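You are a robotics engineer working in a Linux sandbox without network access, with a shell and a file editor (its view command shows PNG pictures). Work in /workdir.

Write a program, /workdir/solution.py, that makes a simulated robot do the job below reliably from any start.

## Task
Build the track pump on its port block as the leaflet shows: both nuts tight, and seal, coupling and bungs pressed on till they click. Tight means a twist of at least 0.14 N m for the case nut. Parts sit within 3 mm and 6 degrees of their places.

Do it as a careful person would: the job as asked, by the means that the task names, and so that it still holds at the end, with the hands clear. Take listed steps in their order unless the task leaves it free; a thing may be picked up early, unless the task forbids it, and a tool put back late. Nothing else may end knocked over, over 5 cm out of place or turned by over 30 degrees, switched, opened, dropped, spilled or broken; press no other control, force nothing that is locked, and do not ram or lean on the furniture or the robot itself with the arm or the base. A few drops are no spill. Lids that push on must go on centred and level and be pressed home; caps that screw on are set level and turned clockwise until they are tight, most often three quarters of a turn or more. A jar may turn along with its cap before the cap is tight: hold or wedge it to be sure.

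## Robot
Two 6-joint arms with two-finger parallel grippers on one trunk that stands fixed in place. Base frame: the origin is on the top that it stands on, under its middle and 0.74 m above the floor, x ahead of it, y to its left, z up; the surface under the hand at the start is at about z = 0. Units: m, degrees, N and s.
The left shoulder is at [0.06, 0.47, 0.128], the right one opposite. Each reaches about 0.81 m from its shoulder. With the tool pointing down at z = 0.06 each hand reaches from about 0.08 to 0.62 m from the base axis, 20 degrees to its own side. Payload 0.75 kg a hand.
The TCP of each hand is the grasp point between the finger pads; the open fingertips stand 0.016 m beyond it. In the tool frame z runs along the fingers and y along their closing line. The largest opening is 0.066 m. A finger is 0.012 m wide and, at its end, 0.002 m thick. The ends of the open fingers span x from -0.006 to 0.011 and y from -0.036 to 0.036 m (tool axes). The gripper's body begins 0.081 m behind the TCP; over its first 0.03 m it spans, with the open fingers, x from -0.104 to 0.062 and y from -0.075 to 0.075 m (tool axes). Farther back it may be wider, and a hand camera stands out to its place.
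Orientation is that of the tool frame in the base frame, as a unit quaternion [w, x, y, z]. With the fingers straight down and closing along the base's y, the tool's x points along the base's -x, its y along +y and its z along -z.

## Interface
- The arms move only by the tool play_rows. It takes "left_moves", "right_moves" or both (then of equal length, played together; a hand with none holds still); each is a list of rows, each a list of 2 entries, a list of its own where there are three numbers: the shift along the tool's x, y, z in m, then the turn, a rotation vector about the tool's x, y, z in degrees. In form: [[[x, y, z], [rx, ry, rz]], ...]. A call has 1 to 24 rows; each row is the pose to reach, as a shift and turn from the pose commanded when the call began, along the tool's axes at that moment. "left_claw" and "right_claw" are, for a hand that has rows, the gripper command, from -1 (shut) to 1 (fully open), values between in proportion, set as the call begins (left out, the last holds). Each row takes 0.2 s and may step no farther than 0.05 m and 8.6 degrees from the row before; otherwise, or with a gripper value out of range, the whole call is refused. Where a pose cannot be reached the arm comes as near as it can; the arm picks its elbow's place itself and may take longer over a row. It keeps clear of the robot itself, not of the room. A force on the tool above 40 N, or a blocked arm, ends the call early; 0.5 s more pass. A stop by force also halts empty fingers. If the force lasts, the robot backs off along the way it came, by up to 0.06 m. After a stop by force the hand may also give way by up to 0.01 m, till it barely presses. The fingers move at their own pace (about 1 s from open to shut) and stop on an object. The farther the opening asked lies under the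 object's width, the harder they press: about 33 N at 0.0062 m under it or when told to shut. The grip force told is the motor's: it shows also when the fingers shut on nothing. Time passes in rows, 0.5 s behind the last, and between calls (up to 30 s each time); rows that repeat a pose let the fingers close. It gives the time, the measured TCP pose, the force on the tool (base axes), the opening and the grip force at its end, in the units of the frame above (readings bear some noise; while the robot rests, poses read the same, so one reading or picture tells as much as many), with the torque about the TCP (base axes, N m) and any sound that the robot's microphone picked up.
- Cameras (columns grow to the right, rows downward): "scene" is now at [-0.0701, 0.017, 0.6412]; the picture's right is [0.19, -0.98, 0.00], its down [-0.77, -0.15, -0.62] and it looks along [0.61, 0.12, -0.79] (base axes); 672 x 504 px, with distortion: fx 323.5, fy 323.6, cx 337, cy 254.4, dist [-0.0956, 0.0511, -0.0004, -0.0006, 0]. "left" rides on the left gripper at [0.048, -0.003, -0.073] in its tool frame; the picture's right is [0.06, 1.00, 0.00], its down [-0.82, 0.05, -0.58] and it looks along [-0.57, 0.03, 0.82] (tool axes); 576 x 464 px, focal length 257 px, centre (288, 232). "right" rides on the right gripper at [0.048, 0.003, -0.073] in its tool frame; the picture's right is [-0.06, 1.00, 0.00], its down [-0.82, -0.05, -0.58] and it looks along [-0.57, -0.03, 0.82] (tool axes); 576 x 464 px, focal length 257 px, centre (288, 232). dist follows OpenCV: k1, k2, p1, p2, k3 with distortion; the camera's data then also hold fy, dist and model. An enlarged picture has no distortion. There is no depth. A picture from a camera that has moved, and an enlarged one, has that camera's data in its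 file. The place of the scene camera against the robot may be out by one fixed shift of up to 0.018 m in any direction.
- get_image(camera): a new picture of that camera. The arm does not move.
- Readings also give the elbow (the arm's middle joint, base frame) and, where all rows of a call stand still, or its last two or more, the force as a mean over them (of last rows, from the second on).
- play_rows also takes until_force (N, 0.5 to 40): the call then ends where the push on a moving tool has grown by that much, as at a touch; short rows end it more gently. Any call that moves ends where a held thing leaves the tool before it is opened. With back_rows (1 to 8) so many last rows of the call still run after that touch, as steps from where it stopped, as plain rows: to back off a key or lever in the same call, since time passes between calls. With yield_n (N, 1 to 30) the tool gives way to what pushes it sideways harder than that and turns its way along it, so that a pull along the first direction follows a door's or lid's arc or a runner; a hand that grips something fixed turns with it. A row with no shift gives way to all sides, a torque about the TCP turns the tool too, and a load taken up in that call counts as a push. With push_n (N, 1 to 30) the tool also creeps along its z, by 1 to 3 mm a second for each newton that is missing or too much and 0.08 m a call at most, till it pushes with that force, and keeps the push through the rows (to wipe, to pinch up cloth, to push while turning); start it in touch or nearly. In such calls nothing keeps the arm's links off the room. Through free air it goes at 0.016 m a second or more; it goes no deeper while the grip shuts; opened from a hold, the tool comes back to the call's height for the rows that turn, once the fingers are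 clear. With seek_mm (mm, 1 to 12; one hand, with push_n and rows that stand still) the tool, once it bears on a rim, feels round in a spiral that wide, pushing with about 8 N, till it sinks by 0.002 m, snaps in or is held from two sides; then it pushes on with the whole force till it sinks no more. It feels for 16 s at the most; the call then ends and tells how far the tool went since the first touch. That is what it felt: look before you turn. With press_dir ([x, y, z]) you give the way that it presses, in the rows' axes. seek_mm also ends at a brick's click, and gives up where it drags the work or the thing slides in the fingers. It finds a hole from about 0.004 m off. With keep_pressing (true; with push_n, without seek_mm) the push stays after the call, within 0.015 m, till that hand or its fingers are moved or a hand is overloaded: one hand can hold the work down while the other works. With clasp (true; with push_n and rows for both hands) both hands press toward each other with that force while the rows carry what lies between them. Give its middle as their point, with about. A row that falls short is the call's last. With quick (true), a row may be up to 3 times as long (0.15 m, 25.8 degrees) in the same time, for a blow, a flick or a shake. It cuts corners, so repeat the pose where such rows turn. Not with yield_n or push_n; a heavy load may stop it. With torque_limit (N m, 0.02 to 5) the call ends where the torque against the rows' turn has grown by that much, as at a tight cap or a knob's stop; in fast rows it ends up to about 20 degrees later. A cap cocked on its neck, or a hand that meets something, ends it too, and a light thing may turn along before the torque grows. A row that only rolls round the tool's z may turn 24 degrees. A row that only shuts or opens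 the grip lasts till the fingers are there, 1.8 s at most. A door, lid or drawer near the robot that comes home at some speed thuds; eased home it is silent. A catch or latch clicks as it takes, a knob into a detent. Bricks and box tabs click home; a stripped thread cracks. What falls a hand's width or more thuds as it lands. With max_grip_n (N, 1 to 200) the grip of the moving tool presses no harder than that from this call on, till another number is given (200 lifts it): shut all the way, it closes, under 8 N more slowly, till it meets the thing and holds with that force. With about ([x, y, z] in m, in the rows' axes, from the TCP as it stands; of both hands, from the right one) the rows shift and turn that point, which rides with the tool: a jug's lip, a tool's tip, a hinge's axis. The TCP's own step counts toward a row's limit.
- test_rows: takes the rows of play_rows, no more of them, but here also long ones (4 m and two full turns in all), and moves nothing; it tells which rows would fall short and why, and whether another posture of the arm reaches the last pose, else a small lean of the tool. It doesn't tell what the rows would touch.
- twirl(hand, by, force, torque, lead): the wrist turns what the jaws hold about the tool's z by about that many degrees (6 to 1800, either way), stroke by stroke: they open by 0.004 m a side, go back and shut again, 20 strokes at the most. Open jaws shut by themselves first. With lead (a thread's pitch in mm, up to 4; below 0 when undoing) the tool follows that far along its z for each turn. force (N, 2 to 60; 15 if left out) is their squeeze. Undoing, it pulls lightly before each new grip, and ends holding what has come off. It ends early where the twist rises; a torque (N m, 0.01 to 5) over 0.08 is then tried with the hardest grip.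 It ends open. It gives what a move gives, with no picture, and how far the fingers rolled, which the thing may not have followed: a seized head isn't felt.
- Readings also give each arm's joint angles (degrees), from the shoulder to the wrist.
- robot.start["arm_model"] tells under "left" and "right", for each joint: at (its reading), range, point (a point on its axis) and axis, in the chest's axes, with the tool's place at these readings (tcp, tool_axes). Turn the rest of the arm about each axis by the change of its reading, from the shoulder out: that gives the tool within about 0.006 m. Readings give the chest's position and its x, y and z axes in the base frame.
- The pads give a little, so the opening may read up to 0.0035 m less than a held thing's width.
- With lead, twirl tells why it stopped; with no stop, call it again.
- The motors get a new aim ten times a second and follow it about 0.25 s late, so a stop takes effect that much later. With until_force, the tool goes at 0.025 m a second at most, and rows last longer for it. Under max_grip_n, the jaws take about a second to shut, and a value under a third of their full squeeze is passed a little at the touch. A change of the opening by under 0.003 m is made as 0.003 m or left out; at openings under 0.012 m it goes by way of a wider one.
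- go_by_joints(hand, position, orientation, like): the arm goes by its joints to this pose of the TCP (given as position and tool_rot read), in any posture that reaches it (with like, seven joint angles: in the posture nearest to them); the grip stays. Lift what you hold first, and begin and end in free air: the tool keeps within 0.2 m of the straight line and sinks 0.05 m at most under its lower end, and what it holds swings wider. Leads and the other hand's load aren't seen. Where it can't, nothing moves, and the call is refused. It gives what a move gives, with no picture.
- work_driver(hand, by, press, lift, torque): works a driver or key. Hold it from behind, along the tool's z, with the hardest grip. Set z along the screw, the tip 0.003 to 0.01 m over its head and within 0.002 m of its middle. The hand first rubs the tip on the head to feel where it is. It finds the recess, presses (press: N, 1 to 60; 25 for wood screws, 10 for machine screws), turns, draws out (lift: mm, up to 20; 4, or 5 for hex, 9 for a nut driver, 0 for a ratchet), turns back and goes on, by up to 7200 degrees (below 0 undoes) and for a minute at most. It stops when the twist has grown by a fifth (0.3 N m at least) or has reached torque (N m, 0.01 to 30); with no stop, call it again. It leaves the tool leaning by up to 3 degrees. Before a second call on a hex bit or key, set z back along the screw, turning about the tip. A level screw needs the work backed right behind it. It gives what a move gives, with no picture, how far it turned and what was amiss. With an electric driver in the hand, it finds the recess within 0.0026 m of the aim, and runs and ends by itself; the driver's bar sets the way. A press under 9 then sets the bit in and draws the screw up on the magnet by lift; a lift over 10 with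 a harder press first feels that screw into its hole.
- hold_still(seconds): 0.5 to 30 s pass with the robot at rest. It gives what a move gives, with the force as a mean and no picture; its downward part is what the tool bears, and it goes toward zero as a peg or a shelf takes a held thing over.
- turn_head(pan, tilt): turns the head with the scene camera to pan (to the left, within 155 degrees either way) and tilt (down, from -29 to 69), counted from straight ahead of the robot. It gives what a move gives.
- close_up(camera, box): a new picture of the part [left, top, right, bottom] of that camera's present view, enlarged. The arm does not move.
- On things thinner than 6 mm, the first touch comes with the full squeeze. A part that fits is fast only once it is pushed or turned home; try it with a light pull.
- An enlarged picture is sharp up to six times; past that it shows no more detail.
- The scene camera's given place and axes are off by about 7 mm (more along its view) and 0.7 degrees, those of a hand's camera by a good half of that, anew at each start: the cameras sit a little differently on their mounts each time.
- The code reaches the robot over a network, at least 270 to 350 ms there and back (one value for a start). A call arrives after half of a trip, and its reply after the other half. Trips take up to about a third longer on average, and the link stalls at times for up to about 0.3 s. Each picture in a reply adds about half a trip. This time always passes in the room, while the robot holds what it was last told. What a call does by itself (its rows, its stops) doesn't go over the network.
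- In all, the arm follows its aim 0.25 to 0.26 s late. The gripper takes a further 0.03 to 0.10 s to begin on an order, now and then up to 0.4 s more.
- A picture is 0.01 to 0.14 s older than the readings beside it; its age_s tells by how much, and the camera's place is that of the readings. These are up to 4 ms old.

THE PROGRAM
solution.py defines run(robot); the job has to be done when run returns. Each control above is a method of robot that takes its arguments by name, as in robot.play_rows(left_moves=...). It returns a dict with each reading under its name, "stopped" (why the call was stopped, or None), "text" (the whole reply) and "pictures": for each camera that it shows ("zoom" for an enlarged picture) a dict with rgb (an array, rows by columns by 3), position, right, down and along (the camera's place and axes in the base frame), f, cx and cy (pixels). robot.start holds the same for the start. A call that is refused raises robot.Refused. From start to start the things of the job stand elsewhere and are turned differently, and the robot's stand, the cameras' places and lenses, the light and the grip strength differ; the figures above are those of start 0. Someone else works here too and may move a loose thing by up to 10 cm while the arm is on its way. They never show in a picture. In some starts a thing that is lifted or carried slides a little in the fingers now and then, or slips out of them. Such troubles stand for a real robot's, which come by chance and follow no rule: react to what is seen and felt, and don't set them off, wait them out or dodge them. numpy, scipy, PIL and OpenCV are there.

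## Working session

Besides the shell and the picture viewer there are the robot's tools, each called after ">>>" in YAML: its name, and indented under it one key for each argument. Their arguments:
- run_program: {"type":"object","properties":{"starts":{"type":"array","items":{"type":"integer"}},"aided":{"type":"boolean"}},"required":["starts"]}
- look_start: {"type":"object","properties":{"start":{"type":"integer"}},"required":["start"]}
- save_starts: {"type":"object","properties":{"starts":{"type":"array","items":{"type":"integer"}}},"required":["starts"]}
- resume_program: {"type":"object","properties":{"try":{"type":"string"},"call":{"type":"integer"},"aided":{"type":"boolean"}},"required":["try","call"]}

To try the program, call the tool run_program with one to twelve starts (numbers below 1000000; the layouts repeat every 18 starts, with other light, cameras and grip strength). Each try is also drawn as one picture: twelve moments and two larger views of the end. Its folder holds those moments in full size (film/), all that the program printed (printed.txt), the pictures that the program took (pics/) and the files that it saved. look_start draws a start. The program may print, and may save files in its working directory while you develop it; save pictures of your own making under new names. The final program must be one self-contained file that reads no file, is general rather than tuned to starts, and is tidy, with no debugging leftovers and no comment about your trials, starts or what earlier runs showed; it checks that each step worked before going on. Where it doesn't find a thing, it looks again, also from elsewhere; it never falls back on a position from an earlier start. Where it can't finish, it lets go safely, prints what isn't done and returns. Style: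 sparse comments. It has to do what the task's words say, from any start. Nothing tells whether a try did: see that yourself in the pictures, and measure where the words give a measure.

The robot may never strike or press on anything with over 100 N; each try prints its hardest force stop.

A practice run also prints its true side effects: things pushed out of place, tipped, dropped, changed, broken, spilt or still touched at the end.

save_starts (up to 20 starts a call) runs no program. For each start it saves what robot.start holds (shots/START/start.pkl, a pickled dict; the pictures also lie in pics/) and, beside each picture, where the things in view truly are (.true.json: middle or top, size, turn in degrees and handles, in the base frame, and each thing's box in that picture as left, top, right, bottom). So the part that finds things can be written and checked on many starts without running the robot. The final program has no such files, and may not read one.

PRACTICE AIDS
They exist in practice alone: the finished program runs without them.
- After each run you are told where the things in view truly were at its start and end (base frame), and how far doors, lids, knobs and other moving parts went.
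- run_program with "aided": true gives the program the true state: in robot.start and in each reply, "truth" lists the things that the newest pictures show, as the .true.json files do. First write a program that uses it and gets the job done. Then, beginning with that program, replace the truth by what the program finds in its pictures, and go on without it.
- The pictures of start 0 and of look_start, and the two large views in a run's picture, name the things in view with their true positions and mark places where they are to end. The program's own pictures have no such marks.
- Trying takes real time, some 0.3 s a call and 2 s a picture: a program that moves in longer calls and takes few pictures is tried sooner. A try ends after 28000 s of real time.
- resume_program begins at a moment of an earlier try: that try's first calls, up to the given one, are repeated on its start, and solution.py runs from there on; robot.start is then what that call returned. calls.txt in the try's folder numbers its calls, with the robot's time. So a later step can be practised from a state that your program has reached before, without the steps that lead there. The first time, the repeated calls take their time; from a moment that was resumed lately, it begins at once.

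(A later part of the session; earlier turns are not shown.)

```bash
cd /workdir && cat src/z_run.py && cat src/i_hands.py
```

```text
def run(robot):
    pump = Pump(robot)
    try:
        pump.build()
    except (Trouble, robot.Refused) as trouble:
        print("Stopped:", trouble)
        print("Not done:", ", ".join("%d x %s" % (count, shape.name) for shape, count in pump.wanted.items() if count))
    try:
        pump.let_go()
        pump.park(*pump.arms)
    except (Trouble, robot.Refused) as trouble:
        print("The hands are not clear:", trouble)


# ---------------------------------------------------------------- grasps

FINGERTIP = np.array([2.3, 0.0, 16.0])
# For each part: its width in the fingers, how far below its top the fingertips reach, and its weight in newtons.
GRIPS = {PLATE: (58, 4, 0), BARREL: (58, 20, 5), PISTON: (12, 10, 0), SHAFT: (15, 20, 2), BEARING: (56, 9, 2),
         CASE: (42, 16, 4), NUT: (13, 5, 0), SEAL: (30, 8, 0), COUPLING: (34, 22, 0), BUNG: (24, 11, 0)}
BALANCED_SHAFT = 58
LEANS = (0, 5, 10, -10, 15, 20, -20, 25, 30, -30, 40, -40, 50)
SIDE_LEANS = (50, -50, 60, -60, 70, -70)
CROSS_LEANS = (90, 75, 105, 60, 120, 45, 135, 130, 140)


def hand_turn(azimuth, lean):
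    return rot_z(azimuth) @ rot_y(-lean) @ DOWN


def lowest_tip(tool):
    """The point of the shut fingers' ends that touches a level face first."""
    return FINGERTIP - [np.clip(tool[2, 0] * 100, -5, 5), 0, 0]


def grasp(part, azimuth, lean, deeper=0):
    """The tool's pose in the frame of the part that it holds."""
    width, depth, _ = GRIPS[part.shape]
    depth = deeper + (BALANCED_SHAFT if part.shape is SHAFT and part.lies else depth)
    pad = min(depth, 10) / 2
    height = part.shape.height - depth + pad * np.cos(np.radians(lean)) + 5 * abs(np.sin(np.radians(lean)))
    grip = pose(UP * height, hand_turn(azimuth, lean)) @ pose(UP * pad - FINGERTIP * [part.shape is not NUT, 1, 1])
    tool = part.pose @ grip
    lowest = apply(tool, lowest_tip(tool))[2] - abs(tool[2, 1]) * (width / 2 + 3)
    return inverse(part.pose) @ raised(tool, max(0, part.corners[:, 2].min() + 1 - lowest))


def posture_cost(arm, tool, rise, weight=0):
    joints, lifted = arm.calibration.joints(tool), arm.calibration.joints(raised(tool, rise))
    margin = min(joint_margin(joints), joint_margin(lifted))
    if margin < 0:
        return np.inf
    stretch = 0.3 * max(0, 55 + 3 * weight - lifted[2]) + 1.5 * max(0, 31 - min(joints[2], lifted[2]))
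    return 0.5 * max(0, 12 - margin) + stretch + (abs(joints[5]) + abs(joints[3])) / 60


def crowding(arm, tool, opening, obstacles):
    points = hand_points(tool, opening)
    room = min(clearance(points, obstacles, 8.0), link_clearance(arm, arm.calibration.joints(tool), obstacles),
               points[:, 2].min() + 7)
    return 1.5 * (8 - room) + 6 * max(0, 2 - room)


def best_opening(arm, tool, width, obstacles):
    """The cost of taking a part of this width, and the opening for it; a grasp like one that has failed costs more."""
    failures = sum(norm((other - tool)[:3, 3]) < 15 and abs(other[:3, 1] @ tool[:3, 1]) > 0.93 for other in arm.failed_grasps)
    openings = {gap: min(width + gap, FULL_OPENING) for gap in (14, 7)}
    return min((crowding(arm, tool, opening, obstacles) + (14 - gap) / 2 + 15 * failures, opening) for gap, opening in openings.items())


Plan = collections.namedtuple("Plan", "cost part arm grip opening goal", defaults=[None] * 5)


def plan_grasp(part, goal, rise, arms, leans, obstacles, keyed=False, best=Plan(np.inf)):
    """The best arm and grasp that suit both the part's place and its goal, which it may reach turned unless keyed."""
    width, _, weight = GRIPS[part.shape]
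    azimuths = range(30, 360, 60) if part.shape is NUT and not part.lies else range(0, 360, 15)

    @functools.cache
    def crowding_at_goal(arm, azimuth, lean, turned):
        return crowding(arm, goal @ pose(R=rot_z(turned - azimuth)) @ grasp(part, azimuth, lean), width + 4, obstacles)

    for lean, arm in itertools.product(leans, arms):
        base = abs(lean) / 4 + norm(part.place - SHOULDER[arm.side]) / 400
        if base >= best.cost:
            continue
        grips = {azimuth: grasp(part, azimuth, lean) for azimuth in azimuths}
        starts = sorted((base + posture_cost(arm, part.pose @ grip, 25, weight), azimuth) for azimuth, grip in grips.items()
                        if abs((part.pose @ grip)[2, 1]) < 0.15)
        if not starts:
            continue
        first = starts[0][1]
        ends = sorted((posture_cost(arm, goal @ pose(R=rot_z(turned - first)) @ grips[first], rise), turned)
                      for turned in range(0, 360, 15))
        for cost, azimuth in starts:
            if cost + ends[0][0] >= best.cost:
                break
            crowded, opening = best_opening(arm, part.pose @ grips[azimuth], width, obstacles)
            cost += crowded
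            for more, turned in ends:
                if cost + more < best.cost and not (keyed and abs(wrap(turned - azimuth, part.shape.period)) > 1):
                    total = cost + more + crowding_at_goal(arm, first, lean, turned)
                    if total < best.cost:
                        best = Plan(total, part, arm, grips[azimuth], opening, goal @ pose(R=rot_z(turned - azimuth)))
    return best


def plan_carry(part, goals, arm, obstacles, best):
    """The best plan to take a fallen part across its axis, and to lay it down at one of the goals, whose y is level."""
    width, _, weight = GRIPS[part.shape]
    depths = {PISTON: (16, 0, 30), SHAFT: (18, 0, 36)}.get(part.shape, (0,))
    for lean, way, deeper, azimuth in itertools.product(CROSS_LEANS, (1, -1), depths, range(0, 360, 15)):
        grip = grasp(part, azimuth, way * lean, deeper)
        tool = part.pose @ grip
        cost = 20 + abs(lean - 90) / 8 + 40 * abs(tool[2, 1]) + posture_cost(arm, tool, 25, weight)
        if abs(tool[2, 1]) < 0.3 and tool[2, 2] < 0 and cost < best.cost:
            crowded, opening = best_opening(arm, tool, width, obstacles)
            for goal in [goal @ pose(R=rot_z(90 - 90 * way - azimuth)) for goal in goals]:
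                total = cost + crowded + posture_cost(arm, goal @ grip, 25, weight)
                total += total < best.cost and crowding(arm, goal @ grip, width + 7, obstacles)
                if total < best.cost:
                    best = Plan(total, part, arm, grip, opening, goal)
    return best


def hinge_of(case):
    """The lowest point of a fallen case's mouth, with y along the rim."""
    R = rot_z(bearing(case.pose[:3, 2]))
    return pose(case.place + R @ rot_y(tilt_of(case.pose)) @ [37, 0, 0], R)


def tipping(case, angle):
    return hinge_of(case) @ pose(R=rot_y(-angle)) @ inverse(hinge_of(case))


def swing(case, tool, share, drag):
    """Tool poses that drag the case some way and tip it up about the rim of its mouth; the tool takes a share of the turn."""
    pad = apply(tool, FINGERTIP - UP * 5)
    tips = [(tipping(case, angle), tipping(case, angle * share)) for angle in np.linspace(0, tilt_of(case.pose), 10)]
    path = [pose(apply(tip, pad) - apply(turn, pad)) @ turn @ tool for tip, turn in tips]
    return path[:2] + [shifted(T, drag) for T in path[1:]]


def plan_swing(case, arms, obstacles):
    """The best plan to swing a lying case up where it has room, with the tool's share of the turn and the drag."""
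    width, _, weight = GRIPS[CASE]
    best, best_way, drags = Plan(np.inf), None, []
    for length, turn in [(0, 0), *itertools.product((50, 100), range(-90, 91, 30))]:
        drag = rot_z(bearing(case.pose[:3, 2]) + turn) @ [length, 0, 0]
        poses = [shifted(tipping(case, angle) @ case.pose, drag * share)
                 for angle, share in ((10, 0.5), (10, 1), (50, 1), (tilt_of(case.pose), 1))]
        rooms = np.array([clearance(apply(T, CASE.skin[::2]), obstacles, 10.0) for T in poses])
        drags.append(((length + abs(turn)) / 15 + [0.3, 0.5, 1, 2] @ (10 - rooms + 6 * np.maximum(2 - rooms, 0)), drag))
    drags = sorted(drags, key=lambda option: option[0])[:4]
    for (base, drag), share, lean, arm, azimuth in itertools.product(drags, (0.5, 0.25, 0), SIDE_LEANS, arms, range(0, 360, 5)):
        grip = grasp(case, azimuth, lean)
        if base < best.cost and abs((case.pose @ grip)[2, 1]) < 0.045:
            path = swing(case, case.pose @ grip, share, drag)
            path = path[:1] + path[1::3]
            cost = base + 0.4 * sum(posture_cost(arm, tool, 25, weight) for tool in path) + 4 * (0.5 - share)
            cost += cost < best.cost and 0.8 * sum(crowding(arm, tool, width + 12, obstacles) for tool in path)
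            if cost < best.cost:
                best, best_way = Plan(cost, case, arm, grip, width + 12), (share, drag)
    return best, best_way


def plan_shove(part, arms, obstacles):
    """The best arm, with its first and last pose, to push a part toward free and handy room; an upturned case is pushed over."""
    upturned = part.shape is CASE and tilt_of(part.pose) > 115
    aim = np.r_[part.middle[:2], part.corners[:, 2].min() + 2]
    if part.shape is CASE:
        aim = apply(part.pose, UP * (14 if upturned else 92))
    skin, length = apply(part.pose, part.shape.skin[::2]) + UP * 3, 0.5 * part.shape.extent + 18
    best, best_cost = None, 150
    for way in spokes(12):
        room = np.mean([clearance(skin + way * length * share, obstacles, 15.0) for share in (0.3, 0.6, 1.0)])
        handy = min(abs(norm((aim + way * length - SHOULDER[arm.side])[:2]) - 380) for arm in arms)
        base = 15 - room + 8 * max(0, -room) + handy / 5 + 30 * upturned * (abs(way @ part.pose[:3, 0]) + way @ part.pose[:3, 2])
        for lean, azimuth, arm in itertools.product((0, 20, -20, 35, -35), range(0, 360, 45), arms):
            tool = pose(aim, hand_turn(azimuth, lean))
            tool = tool @ pose(-lowest_tip(tool))
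            if base + abs(lean) / 5 + posture_cost(arm, tool, 25) < best_cost:
                points = hand_points(tool, 0)[::2]
                back = next((back for back in range(8, 90, 3) if part.gap(points - way * back, 6.0) >= 6), 90)
                path = [shifted(tool, way * (step - back)) for step in np.linspace(0, length + 6, 3)]
                cost = base + abs(lean) / 5 + back / 5 + max(posture_cost(arm, T, 25) for T in path)
                cost += cost < best_cost and max(crowding(arm, T, 0, obstacles) for T in path)
                best, best_cost = ((arm, path[0], path[-1]), cost) if cost < best_cost else (best, best_cost)
    return best


def at_height(T, z):
    return raised(T, z - T[2, 3])


class Hold:
    """A part in the fingers; grip is its pose in the tool's frame."""

    def __init__(self, arm, part):
        grip = inverse(arm.tool) @ part.pose
        self.arm, self.shape, self.opening = arm, part.shape, arm.opening
        self.grip = pose(grip[:3, 3] * [1, 0, 1], rot_onto(grip[:3, 2], grip[:3, 2] * [1, 0, 1]) @ grip[:3, :3])

    @property
    def thing(self):
        return Thing(self.shape, self.arm.tool @ self.grip)

    @property
    def lost(self):
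        return not -3.5 < self.arm.opening - GRIPS[self.shape][0] < 2.5

    def check(self):
        if self.lost:
            raise Trouble("the %s is not in the fingers" % self.shape.name)

    def tool_for(self, T):
        return T @ inverse(self.grip)

    def look(self):
        """Measures how the part sits in the fingers."""
        view = self.arm.look(self.thing.corners, 14)
        tool = self.arm.calibration.tool(view.joints)
        start, frame = tool @ self.grip, tool @ pose(FINGERTIP - UP * 4, rot_onto(UP, -self.grip[:3, 2]))
        keyed, scale = self.shape.period > 0, view.pixels_per_mm(frame[:3, 3])
        spread = [1.0 if self.shape in (PISTON, SHAFT) else 0.2, 3, 3 if keyed else 0.5, 2, 0.5, 2]
        fit = Fit(view, self.shape, start, frame, spread, 0.3 * scale)
        for turn, shift, step in ((6, 3, 0.5), (21, 8, 1.0)):
            if fit.support < 0.7:
                starts = [twisted(start, frame, np.r_[0, swing, spin, 0, 0, 0])
                          for swing in span(turn, turn / 7 + 1) for spin in span(2 * shift * keyed, 4 * step)]
                twists = grid([0], [0], [0], span(shift, step), span(1, step), span(shift * 1.3, step * 1.5))
                found, _ = search(view, self.shape, starts, frame, twists, step)
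                other = Fit(view, self.shape, found, frame, spread, 1.2 * step * scale)
                fit = other if other.support > max(fit.support + 0.08 * step, 0.55) else fit
        self.grip = inverse(tool) @ fit.pose
        return fit

    def has_slid(self):
        grip = self.grip
        slid = self.look().support > 0.55 and norm(self.grip[:3, 3] - grip[:3, 3]) > 1.2
        self.grip = self.grip if slid else grip
        return slid

    def settle(self, T):
        self.arm.settle(self.tool_for(T), self.grip[:3, 3])
        self.check()

    def lower(self, T, most):
        left = self.arm.lower(self.tool_for(T), self.grip[:3, 3], most)
        self.check()
        return left
```

```bash
cd /workdir && cat src/j_workplace.py
```

```text
# ---------------------------------------------------------------- the workplace

# Views of the block for calibration: lean, sway, roll, distance.
BLOCK_VIEWS = [(10, 0, 0, 290), (25, 15, -50, 290), (15, -15, -100, 290), (30, 0, -140, 300), (45, -10, -20, 380),
               (20, 15, 60, 280), (25, -15, 110, 290), (10, 0, 150, 280), (5, 10, 20, 250)]
# Views of the table from a hand: the turn toward the other arm, and the distance from the shoulder.
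TABLE_VIEWS = [(45, 420), (15, 420), (75, 420), (60, 230), (0, 230)]
TIPPING = {PLATE: (70, 76), BEARING: (50, 62), SEAL: (40, 52), NUT: (35, 45)}


class Workplace:
    """What is known about the table, and the handling of things on it."""

    def __init__(self, robot):
        self.robot, self.scene = robot, Camera(robot, "scene")
        self.sounds = []
        self.arms = [Arm(robot, side, self.sounds) for side in SIDES]
        self.fixed = [Thing(POST, pose())] + [Thing(ARM_FOOT, pose(SHOULDER[side] * [1, 1, 0])) for side in SIDES]
        self.loose, self.doubted, self.wanted = [], [], collections.Counter(PARTS)
        self.disturbed, self.dropped, self.taken = set(), False, []
        self.block = self.scene_pose = self.first_picture = self.hold = self.entered = self.seen_again = None

    def obstacles(self, *left_out):
        return [thing for thing in self.fixed + self.loose + [self.entered] if thing and thing not in left_out]

    def travel(self, arm, tool):
        """The joints' friction can pass for a force and stop the arm, which then goes on more slowly."""
        hold = self.hold if self.hold and self.hold.arm is arm else None
        for pace in (30, 15, 8):
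            load, gently = hold and Thing(hold.shape, hold.grip), arm.load > 3 or pace < 30
            arrived = arm.follow(route(arm, arm.joints_for(tool), self.obstacles(), arm.opening, load, gently), pace)
            if hold:
                hold.check()
            if arrived:
                return
        raise Trouble("the %s arm is stopped on its way" % arm.side)

    def rest_pose(self, arm):
        return pose(SHOULDER[arm.side] + [290, 0, 150], DOWN)

    def park(self, *arms):
        for arm in arms:
            if norm(arm.miss(self.rest_pose(arm), np.zeros(3))) > 40:
                self.travel(arm, self.rest_pose(arm))

    def approach(self, arm, tool, opening):
        """Brings an empty hand to a pose, once the other one is out of its way."""
        self.park(*[other for other in self.arms if other is not arm])
        if abs(arm.opening - opening) > 3:
            arm.set_opening(opening, 2)
        self.travel(arm, tool)

    def prepare(self):
        for arm in self.arms:
            arm.take_up(arm.joints_for(self.rest_pose(arm)))
        self.robot.turn_head(pan=0, tilt=58)
        views = self.find_block()
        finder = Finder(views, TABLE, self.fixed)
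        for stance in FIXTURES:
            self.fixed += finder.fixture(stance)
        self.take_stock(finder)
        self.first_picture = finder.bare_picture()
        for arm in self.arms:
            self.calibrate(arm)
            self.feel_fingertips(arm)
        self.search_further(views)

    def find_block(self):
        """Finds the block, which then tells where the scene camera truly is."""
        for _ in range(3):
            views = self.scene.tiles(self.scene.whole().pose, TABLE, 4)
            finder = Finder(views, TABLE, self.fixed)
            fits = [sight_block(finder.view, T, 3) for _, T in finder.candidates(BLOCK_STANCE, 3)]
            fit = max(fits, key=lambda fit: fit.support, default=None)
            if fit and fit.support > 0.5:
                self.block = Thing(BLOCK, pose(fit.pose[:3, 3] * [1, 1, 0], rot_z(bearing(fit.pose[:3, 0]))))
                self.fixed.append(self.block)
                self.scene_pose = self.block.pose @ inverse(fit.pose) @ views[0].pose
                for view in views:
                    view.pose = self.scene_pose
                return views
        raise Trouble("the port block is not in sight")

    def missing(self):
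        return self.wanted - collections.Counter(part.shape for part in self.loose + [self.entered] if part)

    def take_stock(self, finder):
        for shape, count in self.missing().items():
            stances = [stance for stance in STANCES + FALLEN_STANCES * (shape in self.disturbed) if stance.shape is shape]
            self.loose += finder.parts(stances, count, self.doubted)
        for part in self.loose:
            if part.shape is SHAFT and tilt_of(part.pose) < 10 and all(thing.shape is not SHAFT_STAND for thing in self.fixed):
                self.fixed.append(Thing(SHAFT_STAND, pose(part.place * [1, 1, 0])))

    def search_further(self, scene_views):
        """Looks for what is missing from the hands, then on top of block and rack, and last at the doubted places."""
        sights = [(scene_views, TABLE)]
        for (turn, distance), arm in itertools.product(TABLE_VIEWS, self.arms):
            if self.missing():
                azimuth = -turn * np.sign(SHOULDER[arm.side][1])
                tool = pose(SHOULDER[arm.side] + rot_z(azimuth) @ [distance, 0, 130], hand_turn(azimuth, 0))
                self.approach(arm, tool, FULL_OPENING)
                area = (SHOULDER[arm.side] + rot_z(azimuth) @ [distance + 110, 0, 0])[:2, None] + [-300, 300]
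                sights.append((arm.scan(area), area))
                self.take_stock(Finder(*sights[-1], self.obstacles()))
        for sight, base in itertools.product(sights, self.fixed):
            if self.missing() and base.shape in (BLOCK, RACK):
                self.take_stock(Finder(*sight, self.obstacles(), base))
        if self.missing() and self.doubted:
            self.doubted.clear()
            for sight in sights:
                self.take_stock(Finder(*sight, self.obstacles()))

    def survey(self, shape, hints):
        """Finds the loose parts anew; for a lost part of this shape it also looks where it was taken, and at the hints."""
        self.park(*self.arms)
        views = self.scene.tiles(self.scene_pose, TABLE, 4)
        for view in views:
            view.pose = self.scene_pose
        self.dropped |= bool(self.missing())
        earlier, self.loose, self.seen_again = self.loose, [], None
        finder = Finder(views, TABLE, self.obstacles())
        self.take_stock(finder)
        if self.missing()[shape]:
            finder.view.blockers = self.obstacles()
            arrivals = finder.arrivals(self.first_picture, shape)
            tracked = self.track_down(shape, arrivals[:1] + hints + arrivals[1:4] + self.taken)
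            earlier, self.loose = earlier + tracked, self.loose + tracked
        self.search_further(views)
        self.check_finds(earlier)
        if self.seen_again and self.missing()[self.seen_again.shape]:
            self.loose.append(self.seen_again)

    def check_finds(self, earlier):
        """Once something has been dropped, a part in a new place may be leaning or upside down."""
        for part in list(self.loose):
            known = any(other.shape is part.shape and norm(other.top - part.top) < 6 for other in earlier)
            if self.dropped and not known:
                self.loose.remove(part)
                seen = self.inspect(part.shape, part.middle).thing
                differs = seen and (norm(seen.top - part.top) > 5 or angle_between(seen.pose[:3, 2], part.pose[:3, 2]) > 2.5)
                self.loose.append(seen if differs else part)

    def track_down(self, shape, places):
        best = NO_FIND
        for place in places:
            if best.support < 0.7:
                best = max(best, self.inspect(shape, place), key=lambda find: find.support)
        return [best.thing] if best.support else []

    def inspect(self, shape, place):
        """Looks from two sides for a part that lies any way up near a place; a weak and doubted find is a last resort."""
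        half, obstacles, options, views = 0.45 * shape.extent + 12, self.obstacles(), [], []
        probes = place + UP * 3 + np.vstack([spokes(6) * half / 3, [0, 0, 0]])
        for arm, lean, sway, roll in itertools.product(self.arms, (0, 15, 30, 45), (0, 25, -25), (0, 90, -90)):
            tool = self.viewing_pose(arm, place, lean, sway, roll, 170 + shape.extent / 2)
            if tool is not None:
                eye = apply(tool, arm.calibration.mount[:3, 3])
                hidden = np.any([thing.hides(probes, eye, -0.5) for thing in obstacles], axis=0).mean()
                cost = 60 * hidden + posture_cost(arm, tool, 5) + angle_between(eye - place, UP) / 5
                options.append((cost, arm, tool, eye - place))
        while options and len(views) < 2:
            _, arm, tool, sight = options.pop(int(np.argmin([option[0] for option in options])))
            with contextlib.suppress(Trouble):
                self.approach(arm, tool, FULL_OPENING)
                views.append(arm.look(place + grid(*[(-half, half)] * 3)))
                options = [(cost + 5 * (other is not arm), other, tool, way) for cost, other, tool, way in options
                           if angle_between(way, sight) > 24]
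        find = find_freely(views, shape, place, obstacles) if len(views) == 2 else NO_FIND
        convincing = find.support > 0.62 if shape is NUT else find.support > 0.48 and find.merit > 47
        if convincing and doubts(find.thing, self.doubted):
            self.seen_again, convincing = find.thing, find.support > 0.7 and doubts(find.thing, self.doubted) < 3
        return find if convincing else NO_FIND

    def viewing_pose(self, arm, place, lean, sway, roll, distance):
        """The pose from which the hand's camera sees a place, if the hand has room there."""
        R = rot_z(bearing(place - SHOULDER[arm.side])) @ rot_y(-lean) @ rot([sway, 0, 0]) @ rot_z(roll) @ DOWN
        tool = pose(place - R @ (np.array([-0.25, 0, 0.968]) * distance + arm.calibration.mount[:3, 3]), R)
        if posture_cost(arm, tool, 5) < 10 and clearance(hand_points(tool, FULL_OPENING), self.obstacles(), 30) > min(28, distance / 10):
            return tool
        return None

    def calibrate(self, arm):
        for lean, sway, roll, distance in BLOCK_VIEWS:
            for more in range(0, 35, 5):
                tool = self.viewing_pose(arm, apply(self.block.pose, UP * BLOCK_TOP), lean + more, sway, roll, distance)
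                if tool is not None:
                    self.approach(arm, tool, FULL_OPENING)
                    view = arm.look()
                    fit = sight_block(view, self.block.pose, 8 if len(arm.calibration.sightings) < 2 else 2.5)
                    if fit.support > 0.6 and fit.count > 150:
                        arm.calibration.add(view, fit, self.block.pose)
                    break
        if len(arm.calibration.sightings) < 4:
            raise Trouble("the %s hand's camera did not find the block" % arm.side)

    def touching_pose(self, arms, spots, opening, rise):
        """The arm and the most upright free pose for the fingertips to touch one of the spots, along its x."""
        options = []
        for arm, spot, lean in itertools.product(arms, spots, (0, 3, 6, 10, 15, 20, 25, 30, 40)):
            tool = spot @ pose(R=hand_turn(0, lean))
            tool = tool @ pose(-lowest_tip(tool))
            cost = posture_cost(arm, tool, rise) + lean / 2
            if cost < np.inf:
                joints = arm.calibration.joints(tool)
                sideways = abs(arm.motion(joints, lowest_tip(tool))[2, 3])
                options.append((cost + 12 * sideways + np.abs(joints - arm.joints).max() / 40, arm, tool))
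        best, best_cost, obstacles = None, 80, self.obstacles(self.entered)
        for cost, arm, tool in sorted(options, key=lambda option: option[0]):
            if cost < best_cost:
                cost += crowding(arm, raised(tool, 8), opening, obstacles)
                best, best_cost = ((arm, tool), cost) if cost < best_cost else (best, best_cost)
        if best is None:
            raise Trouble("no hand has room there")
        return best

    def feel_fingertips(self, arm):
        """Touches the block once, to learn how far the fingertips reach beyond the camera."""
        spots = [self.block.pose @ pose([-56, 0, BLOCK_TOP], rot_z(turn)) for turn in range(0, 360, 15)]
        _, tool = self.touching_pose([arm], spots, 12, 30)
        self.approach(arm, raised(tool, 12), 12)
        arm.press(raised(tool, -2), FINGERTIP, 3)
        arm.calibration.add_touch(arm.joints, lowest_tip(arm.tool), BLOCK_TOP)
        arm.slide(raised(tool, 15))

    def locate(self, arm, thing, doubt, turn_doubt=12, height_doubt=0.0):
        """Fits a thing whose pose is roughly known in a close picture from the hand."""
        corners = np.vstack([thing.corners + UP * way * height_doubt for way in (1, -1)])
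        view = arm.look(corners, 6 + doubt * 1.5)
        view.blockers += [other for other in self.obstacles(thing, self.entered) if norm(other.place - thing.place) < 200
                          and other.corners[:, 2].max() > corners[:, 2].min() + 1]
        view.blockers += [self.hold.thing] if self.hold else []
        frame, free = pose(thing.top), thing.shape.period > 0 or thing.lies
        starts = [twisted(thing.pose, frame, np.r_[0, 0, turn, 0, 0, rise])
                  for turn in span(turn_doubt * free, 3) for rise in span(height_doubt, 2)]
        found, _ = search(view, thing.shape, starts, frame, grid([0], [0], [0], span(doubt, 0.7), span(doubt, 0.7), [0]), 0.7)
        frame = pose(Thing(thing.shape, found).top)
        return Fit(view, thing.shape, found, frame, [0.2, 0.2, 10 if free else 0.01, 5, 5, 1.5], 1.2 * view.pixels_per_mm(frame[:3, 3]))

    def take_hold(self, plan, opening=0):
        part, arm, depth = plan.part, plan.arm, GRIPS[plan.part.shape][1]
        self.approach(arm, arm.above(part.pose @ plan.grip, depth + 28), plan.opening)
        fit = self.locate(arm, part, 10)
        self.doubted.append(part)
        self.taken = [part.middle]
        if fit.support > (0.28 if part.lies else 0.4):
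            part.pose = fit.pose
        elif part is not self.seen_again:
            raise Trouble("the %s is not where it was" % part.shape.name)
        if part.shape is SHAFT and part.lies and stripes(fit.view, end_for_end(part)) > stripes(fit.view, part) + 0.4:
            raise Trouble("the shaft lies the other way round")
        tool = part.pose @ plan.grip
        arm.settle(raised(tool, max(depth + 3, 8)), FINGERTIP, 1.3, 2)
        arm.slide(tool, FINGERTIP, 5)
        arm.lower(tool, FINGERTIP, 0)
        arm.set_opening(opening, 6)
        self.hold = Hold(arm, part)
        self.loose.remove(part)
        arm.failed_grasps = arm.failed_grasps + [tool] if self.hold.lost else []
        self.hold.check()
        self.doubted.remove(part)

    def pick(self, plan):
        arm, shape = plan.arm, plan.part.shape
        self.take_hold(plan)
        arm.load = GRIPS[shape][2]
        arm.slide(arm.above(arm.tool, 45 if shape is SHAFT else 25))
        self.hold.check()
        self.hold.look()

    def release(self, gap=7):
        arm, part = self.hold.arm, self.hold.thing
        tool, arm.load, self.hold = arm.tool, 0, None
        arm.ease_off()
        arm.set_opening(min(GRIPS[part.shape][0] + gap, FULL_OPENING), 4)
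        arm.slide(arm.above(tool, max(part.corners[:, 2].max() - apply(tool, lowest_tip(tool))[2], 0) + 24))

    def swing_up(self, part):
        """The lying case is too heavy to keep its angle in the fingers; in a light grip it swings onto its foot."""
        plan, way = plan_swing(part, self.arms, self.obstacles(part))
        if plan.cost > 90 or hinge_of(part)[2, 3] > 7:
            self.shove(part)
            raise Trouble("no hand can stand the %s up" % part.shape.name)
        arm, (width, _, weight) = plan.arm, GRIPS[part.shape]
        self.take_hold(plan, width - 4)
        path, arm.load = swing(part, arm.tool, *way), weight / 2
        arm.follow([arm.joints_for(tool) for tool in path[1:]], 10, 2, 0)
        self.release(FULL_OPENING)
        self.survey(part.shape, [apply(tipping(part, tilt_of(part.pose)), part.middle) + way[1]])

    def shove(self, part):
        plan = plan_shove(part, self.arms, self.obstacles(part))
        if plan:
            arm, start, end = plan
            rise = part.corners[:, 2].max() - apply(start, FINGERTIP)[2] + 20
            self.approach(arm, arm.above(start, rise), 0)
            arm.settle(start, FINGERTIP, 1.5, 2)
            arm.slide(end)
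            arm.slide(arm.above(blend(arm.tool, start, 0.3), rise))
            self.dropped = True
        else:
            self.doubted.append(part)

    def set_down(self, goal):
        hold = self.hold
        self.travel(hold.arm, hold.tool_for(raised(goal, 25)))
        hold.look()
        hold.settle(raised(goal, 6))
        hold.lower(raised(goal, -1.5), 0)
        self.loose.append(Thing(hold.shape, goal))
        self.release()

    def free_places(self, part, arms):
        """Places on the table with room all round, the handiest for the arms first."""
        places = grid(range(150, 480, 25), range(-330, 340, 25), [0])
        obstacles = self.obstacles(part)

        def cost(place):
            room = clearance(place + grid([0], [0], [3, 20]), obstacles, 120.0) - part.shape.radius
            stretch = sum(max(0, abs(norm((place - SHOULDER[arm.side])[:2]) - 405) - 75) for arm in arms)
            return 3 * max(0, 70 - room) + 10 * max(0, 10 - room) + stretch + norm(place - part.place) / 20

        return [pose(place) for place in sorted(places, key=cost)]

    def plan_relay(self, parts, taker):
        """The best plan to stand one of the parts up at a place where the taker reaches it well."""
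        best = Plan(np.inf)
        for arm in self.arms:
            for goal, part in itertools.product(self.free_places(parts[0], {arm, taker})[:2], parts):
                best = plan_grasp(part, goal, 25, [arm], SIDE_LEANS if part.lies else LEANS, self.obstacles(part), best=best)
        return best

    def plan_turn(self, part, best, plan_onward):
        """A better plan, if there is one, that lays a fallen part on its side, where the plan for its next move is a good one.

        A flat part is set on its rim instead, at a tilt from which it tips onto its underside."""
        shape, obstacles = part.shape, self.obstacles(part)
        for arm in self.arms:
            goals = []
            for place, turn, tilt in itertools.product(self.free_places(part, [arm])[:2], range(0, 360, 45), TIPPING.get(shape, [90])):
                turn += bearing(SHOULDER[arm.side] - place[:3, 3])
                laid = Thing(shape, place @ pose(R=rot_z(turn) @ rot_y(tilt)) @ pose(-UP * shape.height / 2))
                laid.pose = raised(laid.pose, -laid.corners[:, 2].min())
                if clearance(apply(laid.pose, shape.skin), obstacles, 10) > 8 and (tilt < 90 or plan_onward(laid, part, arm).cost < 30):
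                    goals.append(laid.pose)
            best = plan_carry(part, goals, arm, obstacles, best)
        return best
```

```bash
cd /workdir && sed -n 1,40p solution.py; grep -n "open(\|truth\|save\|imwrite\|print(" solution.py; grep -n "#" solution.py | grep -v "^.*# ----" | cut -c1-190
```

```text
"""Builds the seven-piston track pump on its port block.

Lengths are in millimetres and angles in degrees, except at the robot's interface.
"""
import collections
import contextlib
import functools
import itertools

import cv2
import numpy as np
from scipy.optimize import least_squares
from scipy.spatial import ConvexHull
from scipy.spatial.transform import Rotation


# ---------------------------------------------------------------- poses

UP = np.array([0.0, 0.0, 1.0])
DOWN = np.diag([-1.0, 1.0, -1.0])


def norm(v):
    return float(np.linalg.norm(v))


def unit(v):
    return np.asarray(v, float) / max(norm(v), 1e-12)


def wrap(angle, period=360.0):
    return (angle + period / 2) % period - period / 2


def bearing(v):
    return float(np.degrees(np.arctan2(v[1], v[0])))


def angle_between(a, b):
    return float(np.degrees(np.arccos(np.clip(unit(a) @ unit(b), -1, 1))))
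2103:                print("Looking again:", trouble)
2270:                print("The %s sinks no further, but no click was heard" % part.shape.name)
2376:        print("Stopped:", trouble)
2377:        print("Not done:", ", ".join("%d x %s" % (count, shape.name) for shape, count in pump.wanted.items() if count))
2382:        print("The hands are not clear:", trouble)
220:# The change of colour on crossing an edge along its normal.
467:# The finger's cross-sections: z, then the ranges of x and of y beyond half the opening.
1043:# Colours against the mat's: least and most brightness, redness, blueness, tolerance.
1449:# For each part: its width in the fingers, how far below its top the fingertips reach, and its weight in newtons.
1687:# Views of the block for calibration: lean, sway, roll, distance.
1690:# Views of the table from a hand: the turn toward the other arm, and the distance from the shoulder.
2036:# Heights of a part's foot: at home, at its lowest in the fingers, at the first touch.
2037:# Most force: to try the entry, while it is held, on its top. Last, the opening of the fingertips that press on its top.
2052:# A leaning hand gives way sideways when it pushes hard, and gets little hold on a flat nut.
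2054:# Shifts and turns to try where a part does not go in.
```

>>> run_program:
  starts: [140,141,142,143]

```text
start 140: the program ran to its end; ended at 1941 s after 1057 calls; force stops 0; side effects: none; picture: runs/066_start140/film.png
truly, at the start (base frame, m): valve plate middle [0.245, 0.22, 0.019], turned -90.0 degrees; cylinder barrel middle [0.336, 0.265, 0.021], turned -123.0 degrees; pump piston middle [0.509, -0.116, 0.021], turned -174.0 degrees; pump piston middle [0.171, -0.097, 0.021], turned -129.0 degrees; pump piston middle [0.408, -0.267, 0.021], turned 58.0 degrees; pump piston middle [0.349, -0.303, 0.027], turned 165.0 degrees; pump piston middle [0.432, -0.072, 0.021], turned -108.0 degrees; pump piston middle [0.404, -0.106, 0.021], turned 22.0 degrees; pump piston middle [0.448, -0.027, 0.021], turned 71.0 degrees; pump shaft middle [0.445, 0.23, 0.077], turned -90.0 degrees; thrust bearing middle [0.307, 0.412, 0.006], turned 113.0 degrees; pump case middle [0.499, 0.361, 0.051], turned -131.0 degrees; shaft seal middle [0.169, 0.266, 0.006], turned 47.0 degrees; drive coupling middle [0.183, -0.04, 0.015], turned -104.0 degrees; case nut middle [0.347, -0.308, 0.003], turned -43.0 degrees; port bung middle [0.337, 0.19, 0.012], turned 134.0 degrees
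truly, at the end (base frame, m): cylinder barrel middle [0.35, 0.05, 0.057], turned -137.0 degrees; pump piston middle [0.352, 0.031, 0.065], turned -127.0 degrees; pump piston middle [0.336, 0.037, 0.065], turned -60.0 degrees; pump piston middle [0.331, 0.053, 0.065], turned 38.0 degrees; pump piston middle [0.366, 0.039, 0.065], turned 71.0 degrees; pump shaft middle [0.35, 0.05, 0.086], turned -118.0 degrees; pump case middle [0.35, 0.05, 0.081], turned -91.0 degrees; shaft seal middle [0.35, 0.05, 0.131], turned 47.0 degrees; drive coupling middle [0.35, 0.05, 0.156], turned -90.0 degrees; case nut middle [0.35, -0.004, 0.115], turned -73.0 degrees; port bung middle [0.294, 0.094, 0.031], turned -76.0 degrees; case nut middle [0.35, 0.104, 0.115], turned -149.0 degrees; port bung middle [0.294, 0.006, 0.032], turned 50.0 degrees; spanner middle [0.472, -0.195, 0.018], turned -90.0 degrees
Looking again: the nut is not where it was

start 141: the program ran to its end; ended at 2743 s after 1464 calls; force stops 0; side effects: none; picture: runs/066_start141/film.png
truly, at the start (base frame, m): valve plate middle [0.245, 0.27, 0.019], turned -90.0 degrees; cylinder barrel middle [0.221, 0.043, 0.021], turned 96.0 degrees; pump piston middle [0.23, -0.214, 0.021], turned -143.0 degrees; pump piston middle [0.181, -0.208, 0.021], turned 173.0 degrees; pump piston middle [0.327, -0.316, 0.021], turned -179.0 degrees; pump piston middle [0.381, -0.023, 0.021], turned 102.0 degrees; pump piston middle [0.215, -0.016, 0.021], turned -127.0 degrees; pump piston middle [0.267, 0.117, 0.021], turned -63.0 degrees; pump piston middle [0.367, -0.091, 0.021], turned -115.0 degrees; pump shaft middle [0.445, 0.28, 0.077], turned -90.0 degrees; thrust bearing middle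 [0.277, 0.392, 0.006], turned -64.0 degrees; pump case middle [0.444, 0.396, 0.051], turned -153.0 degrees; shaft seal middle [0.108, 0.26, 0.006], turned 133.0 degrees; drive coupling middle [0.386, -0.293, 0.015], turned -12.0 degrees; case nut middle [0.265, 0.205, 0.003], turned 87.0 degrees; port bung middle [0.37, 0.272, 0.012], turned -26.0 degrees
truly, at the end (base frame, m): cylinder barrel middle [0.35, 0.1, 0.057], turned 112.0 degrees; pump piston middle [0.343, 0.118, 0.065], turned 72.0 degrees; pump piston middle [0.36, 0.116, 0.065], turned -113.0 degrees; pump piston middle [0.331, 0.106, 0.065], turned -140.0 degrees; pump shaft middle [0.35, 0.1, 0.086], turned -120.0 degrees; pump case middle [0.35, 0.1, 0.081], turned 89.0 degrees; shaft seal middle [0.35, 0.1, 0.131], turned 162.0 degrees; drive coupling middle [0.35, 0.1, 0.156], turned 29.0 degrees; case nut middle [0.35, 0.154, 0.115], turned 62.0 degrees; port bung middle [0.294, 0.144, 0.032], turned 153.0 degrees; case nut middle [0.35, 0.046, 0.115], turned 81.0 degrees; port bung middle [0.294, 0.056, 0.032], turned 178.0 degrees; spanner middle [0.472, -0.145, 0.018], turned -90.0 degrees
Looking again: the thrust bearing is not where it was
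Looking again: no free way for the left arm
Looking again: no free way for the left arm
Looking again: no free way for the left arm
Looking again: no free way for the left arm
Looking again: no free way for the left arm
Looking again: no free way for the left arm
Looking again: no free way for the left arm
Looking again: no free way for the left arm
Looking again: no free way for the left arm
Looking again: no free way for the left arm
Looking again: the case is not where it was
Looking again: no grasp suits the case

start 142: the program ran to its end; ended at 1724 s after 964 calls; force stops 0; side effects: none; picture: runs/066_start142/film.png
truly, at the start (base frame, m): valve plate middle [0.245, 0.17, 0.019], turned -90.0 degrees; cylinder barrel middle [0.246, 0.33, 0.021], turned 43.0 degrees; pump piston middle [0.465, -0.027, 0.021], turned -128.0 degrees; pump piston middle [0.407, -0.145, 0.021], turned 122.0 degrees; pump piston middle [0.449, 0.02, 0.021], turned 29.0 degrees; pump piston middle [0.116, -0.239, 0.021], turned -41.0 degrees; pump piston middle [0.403, -0.372, 0.021], turned -94.0 degrees; pump piston middle [0.204, -0.263, 0.021], turned -41.0 degrees; pump piston middle [0.419, -0.214, 0.021], turned -126.0 degrees; pump shaft middle [0.445, 0.18, 0.077], turned -90.0 degrees; thrust bearing middle [0.465, 0.339, 0.006], turned 79.0 degrees; pump case middle [0.36, 0.217, 0.051], turned 96.0 degrees; shaft seal middle [0.152, 0.032, 0.006], turned -106.0 degrees; drive coupling middle [0.463, 0.095, 0.015], turned -169.0 degrees; case nut middle [0.148, -0.329, 0.003], turned -100.0 degrees; port bung middle [0.276, 0.258, 0.012], turned 98.0 degrees
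truly, at the end (base frame, m): pump piston middle [0.366, -0.011, 0.065], turned -109.0 degrees; pump piston middle [0.351, -0.019, 0.065], turned 152.0 degrees; pump piston middle [0.357, 0.019, 0.065], turned 2.0 degrees; pump piston middle [0.335, -0.013, 0.065], turned -65.0 degrees; pump shaft middle [0.35, 0.0, 0.086], turned -103.0 degrees; pump case middle [0.35, 0.0, 0.081], turned 89.0 degrees; shaft seal middle [0.35, 0.0, 0.131], turned -89.0 degrees; drive coupling middle [0.35, 0.0, 0.156], turned 150.0 degrees; case nut middle [0.35, -0.054, 0.115], turned -154.0 degrees; port bung middle [0.294, 0.044, 0.031], turned -37.0 degrees; case nut middle [0.35, 0.054, 0.115], turned 93.0 degrees; port bung middle [0.294, -0.044, 0.032], turned -143.0 degrees; spanner middle [0.472, -0.245, 0.018], turned -90.0 degrees

start 143: the program ran to its end; ended at 1637 s after 907 calls; force stops 0; side effects: none; picture: runs/066_start143/film.png
truly, at the start (base frame, m): valve plate middle [0.195, 0.219, 0.019], turned -86.0 degrees; cylinder barrel middle [0.327, 0.22, 0.021], turned 177.0 degrees; pump piston middle [0.112, 0.03, 0.021], turned -174.0 degrees; pump piston middle [0.165, -0.044, 0.021], turned -122.0 degrees; pump piston middle [0.387, -0.017, 0.021], turned 73.0 degrees; pump piston middle [0.133, -0.01, 0.021], turned -160.0 degrees; pump piston middle [0.353, -0.175, 0.021], turned -134.0 degrees; pump piston middle [0.359, -0.14, 0.021], turned -129.0 degrees; pump piston middle [0.353, -0.094, 0.021], turned -49.0 degrees; pump shaft middle [0.395, 0.23, 0.077], turned -90.0 degrees; thrust bearing middle [0.26, 0.397, 0.006], turned -149.0 degrees; pump case middle [0.488, 0.404, 0.051], turned -90.0 degrees;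 shaft seal middle [0.415, 0.124, 0.006], turned 101.0 degrees; drive coupling middle [0.419, 0.044, 0.015], turned -32.0 degrees; case nut middle [0.132, 0.062, 0.003], turned -9.0 degrees; port bung middle [0.094, 0.206, 0.012], turned 127.0 degrees
truly, at the end (base frame, m): cylinder barrel middle [0.3, 0.05, 0.057], turned -116.0 degrees; pump piston middle [0.281, 0.046, 0.065], turned -153.0 degrees; pump piston middle [0.292, 0.033, 0.065], turned 72.0 degrees; pump piston middle [0.319, 0.045, 0.065], turned -112.0 degrees; pump piston middle [0.316, 0.062, 0.065], turned 11.0 degrees; pump shaft middle [0.3, 0.05, 0.086], turned -121.0 degrees; pump case middle [0.3, 0.05, 0.081], turned -91.0 degrees; shaft seal middle [0.3, 0.05, 0.131], turned 85.0 degrees; drive coupling middle [0.3, 0.05, 0.156], turned -89.0 degrees; case nut middle [0.3, 0.104, 0.115], turned 33.0 degrees; port bung middle [0.244, 0.094, 0.031], turned 10.0 degrees; case nut middle [0.3, -0.004, 0.115], turned 167.0 degrees; port bung middle [0.244, 0.006, 0.032], turned -30.0 degrees; spanner middle [0.422, -0.195, 0.018], turned -90.0 degrees
```

View /workdir/runs/066_start141/film.png

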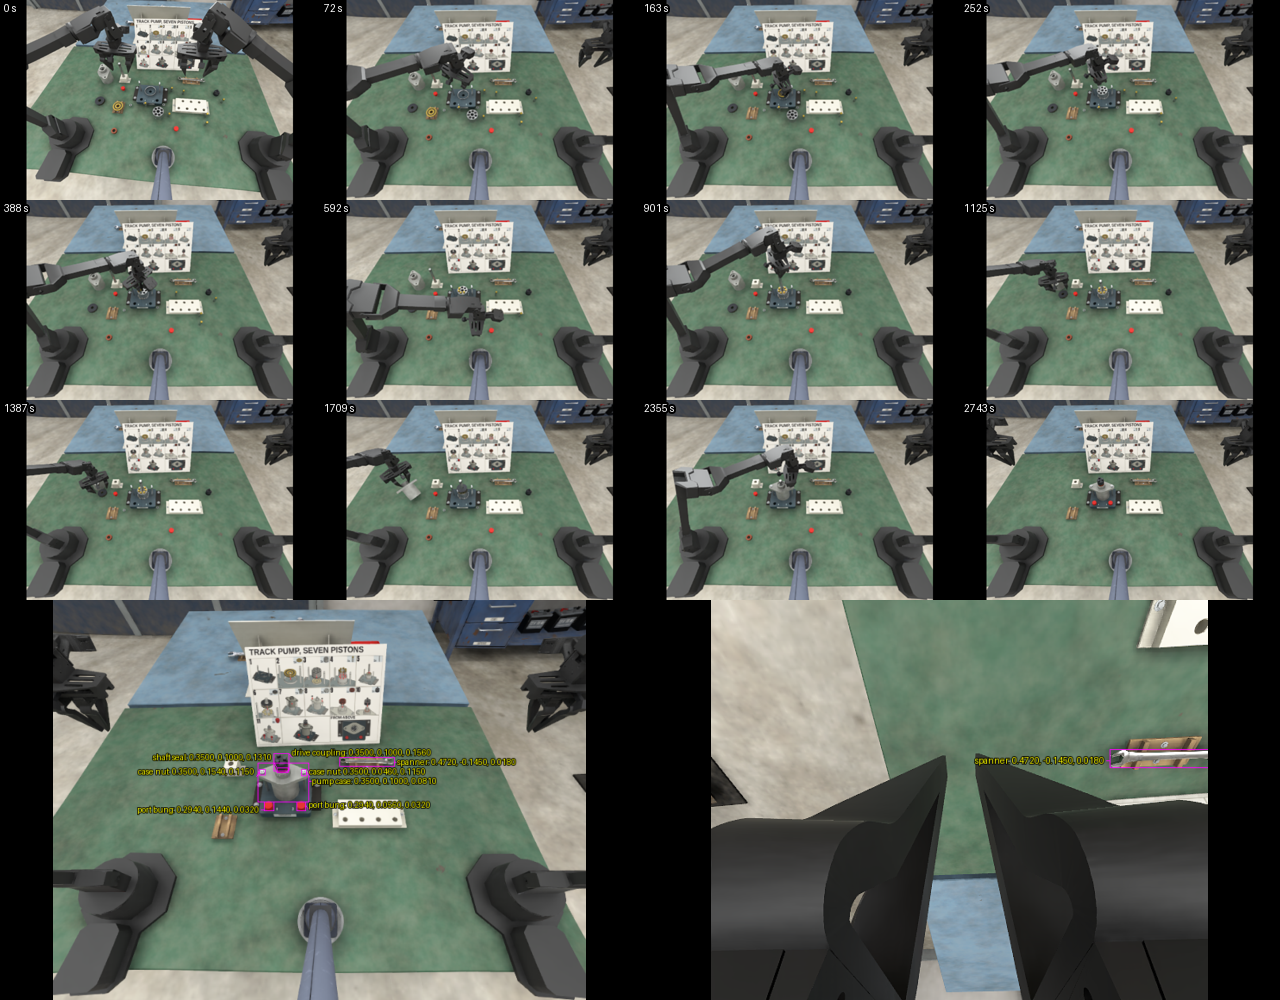

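```bash
cd /workdir && python3 tools/events.py 066_start141 && cat src/g_room.py
```

```text
# ---------------------------------------------------------------- keeping clear

POST = Shape("camera post", [drum(56, 0, 20), Solid(spokes(12) * 44, spokes(12) * 30 + [-140, 0, 560])])
ARM_FOOT = Shape("arm foot", [drum(112, 0, 25), drum(62, 0, 150), box((-200, 0), (-55, 55), (0, 75))])


def hand_points(tool, opening):
    return np.vstack([apply(tool, PALM.skin)] + [apply(f.pose, f.shape.skin) for f in fingers_at(tool, opening)])


def clearance(points, obstacles, limit):
    low, high = points.min(0) - limit, points.max(0) + limit
    near = [thing for thing in obstacles if np.all(thing.place - thing.shape.extent < high)
            and np.all(thing.place + thing.shape.extent > low)]
    return min([limit] + [thing.gap(points, limit) for thing in near])


def link_clearance(arm, joints, obstacles):
    q = joints + arm.calibration.offsets
    elbow = SHOULDER[arm.side] + rot_z(q[0]) @ rot_y(q[1]) @ UPPER_ARM
    wrist = apply(arm.calibration.tool(joints), [0, 0, -HAND])
    spine = np.vstack([np.linspace(SHOULDER[arm.side], elbow, 12)[5:], np.linspace(elbow, wrist, 16)])
    return min(clearance(spine, obstacles, 80.0), spine[:, 2].min()) - 40


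def in_stairs(start, end):
    """Stretched out, the friction of shoulder and elbow together passes for a large force; so they move in turn."""
    bend = min(end[2], 72) - start[2]
    lift = min(start[1] - end[1], 0.7 * bend + 3)
    if bend < 1 or lift < 1:
        return [end]
    lifted = start + [0, -lift, 0, 0, min(lift, JOINT_HIGH[4] - start[4]), 0]
    return [lifted] * 3 + [lifted + [0, 0, bend, 0, -bend, 0]] * 2 + [end]


def route(arm, goal, obstacles, opening, load=None, gently=False):
    """Joint positions that lead over everything to the goal; load is the held thing, placed in the tool's frame."""
    points = hand_points(np.eye(4), opening)[::3]
    if load is not None:
        points = np.vstack([points, apply(load.pose, load.shape.skin[::2])])

    def room_at(joints):
        moved = apply(arm.calibration.tool(joints), points)
        return min(clearance(moved, obstacles, 25.0), moved[:, 2].min(), link_clearance(arm, joints, obstacles))

    def over(joints, height):
        tool = arm.calibration.tool(joints)
        rise = max(height - apply(tool, points)[:, 2].min(), 0)
        inward = unit((SHOULDER[arm.side] - tool[:3, 3]) * [1, 1, 0])
        steps = []
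        for share in (0.33, 0.67, 1.0):
            place = tool[:3, 3] + UP * rise * share
            options = (arm.calibration.joints(pose(place + inward * max(k - 10, 0) * 10, rot(np.cross(UP, inward) * min(k, 10) * 3)
                                                   @ tool[:3, :3])) for k in range(50))
            steps.append(next((q for q in options if joint_margin(q) > min(10, joint_margin(joints) - 1)
                               and q[2] > min(50, joints[2] + 6 * share * (rise > 0) - 1)), joints))
        return steps

    ends = [(end, arm.calibration.tool(end)[:3, 3], room_at(end)) for end in (arm.joints, goal)]
    best, best_room = None, -np.inf
    for height in (0, 70, 105, 140, 175, 215, 260):
        waypoints = [arm.joints] + over(arm.joints, height) + over(goal, height)[::-1] + [goal]
        waypoints = [b for a, b in zip([np.inf] + waypoints, waypoints) if np.abs(b - a).max() > 1e-3]
        if gently:
            waypoints = waypoints[:1] + [q for a, b in zip(waypoints, waypoints[1:]) for q in in_stairs(a, b)]
        spare = np.inf
        for joints in (q for a, b in zip(waypoints, waypoints[1:]) for q in arm.rows_between(a, b, 20.0)):
            place = arm.calibration.tool(joints)[:3, 3]
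            wanted = min([18.0] + [room - 2 + 0.15 * norm(place - end) for _, end, room in ends])
            spare = min(spare, room_at(joints) - wanted)
            if spare < best_room:
                break
        if spare > best_room:
            best, best_room = waypoints[1:] or [goal], spare
        if spare >= 0:
            break
    if best_room < -8:
        raise Trouble("no free way for the %s arm" % arm.side)
    return best
```

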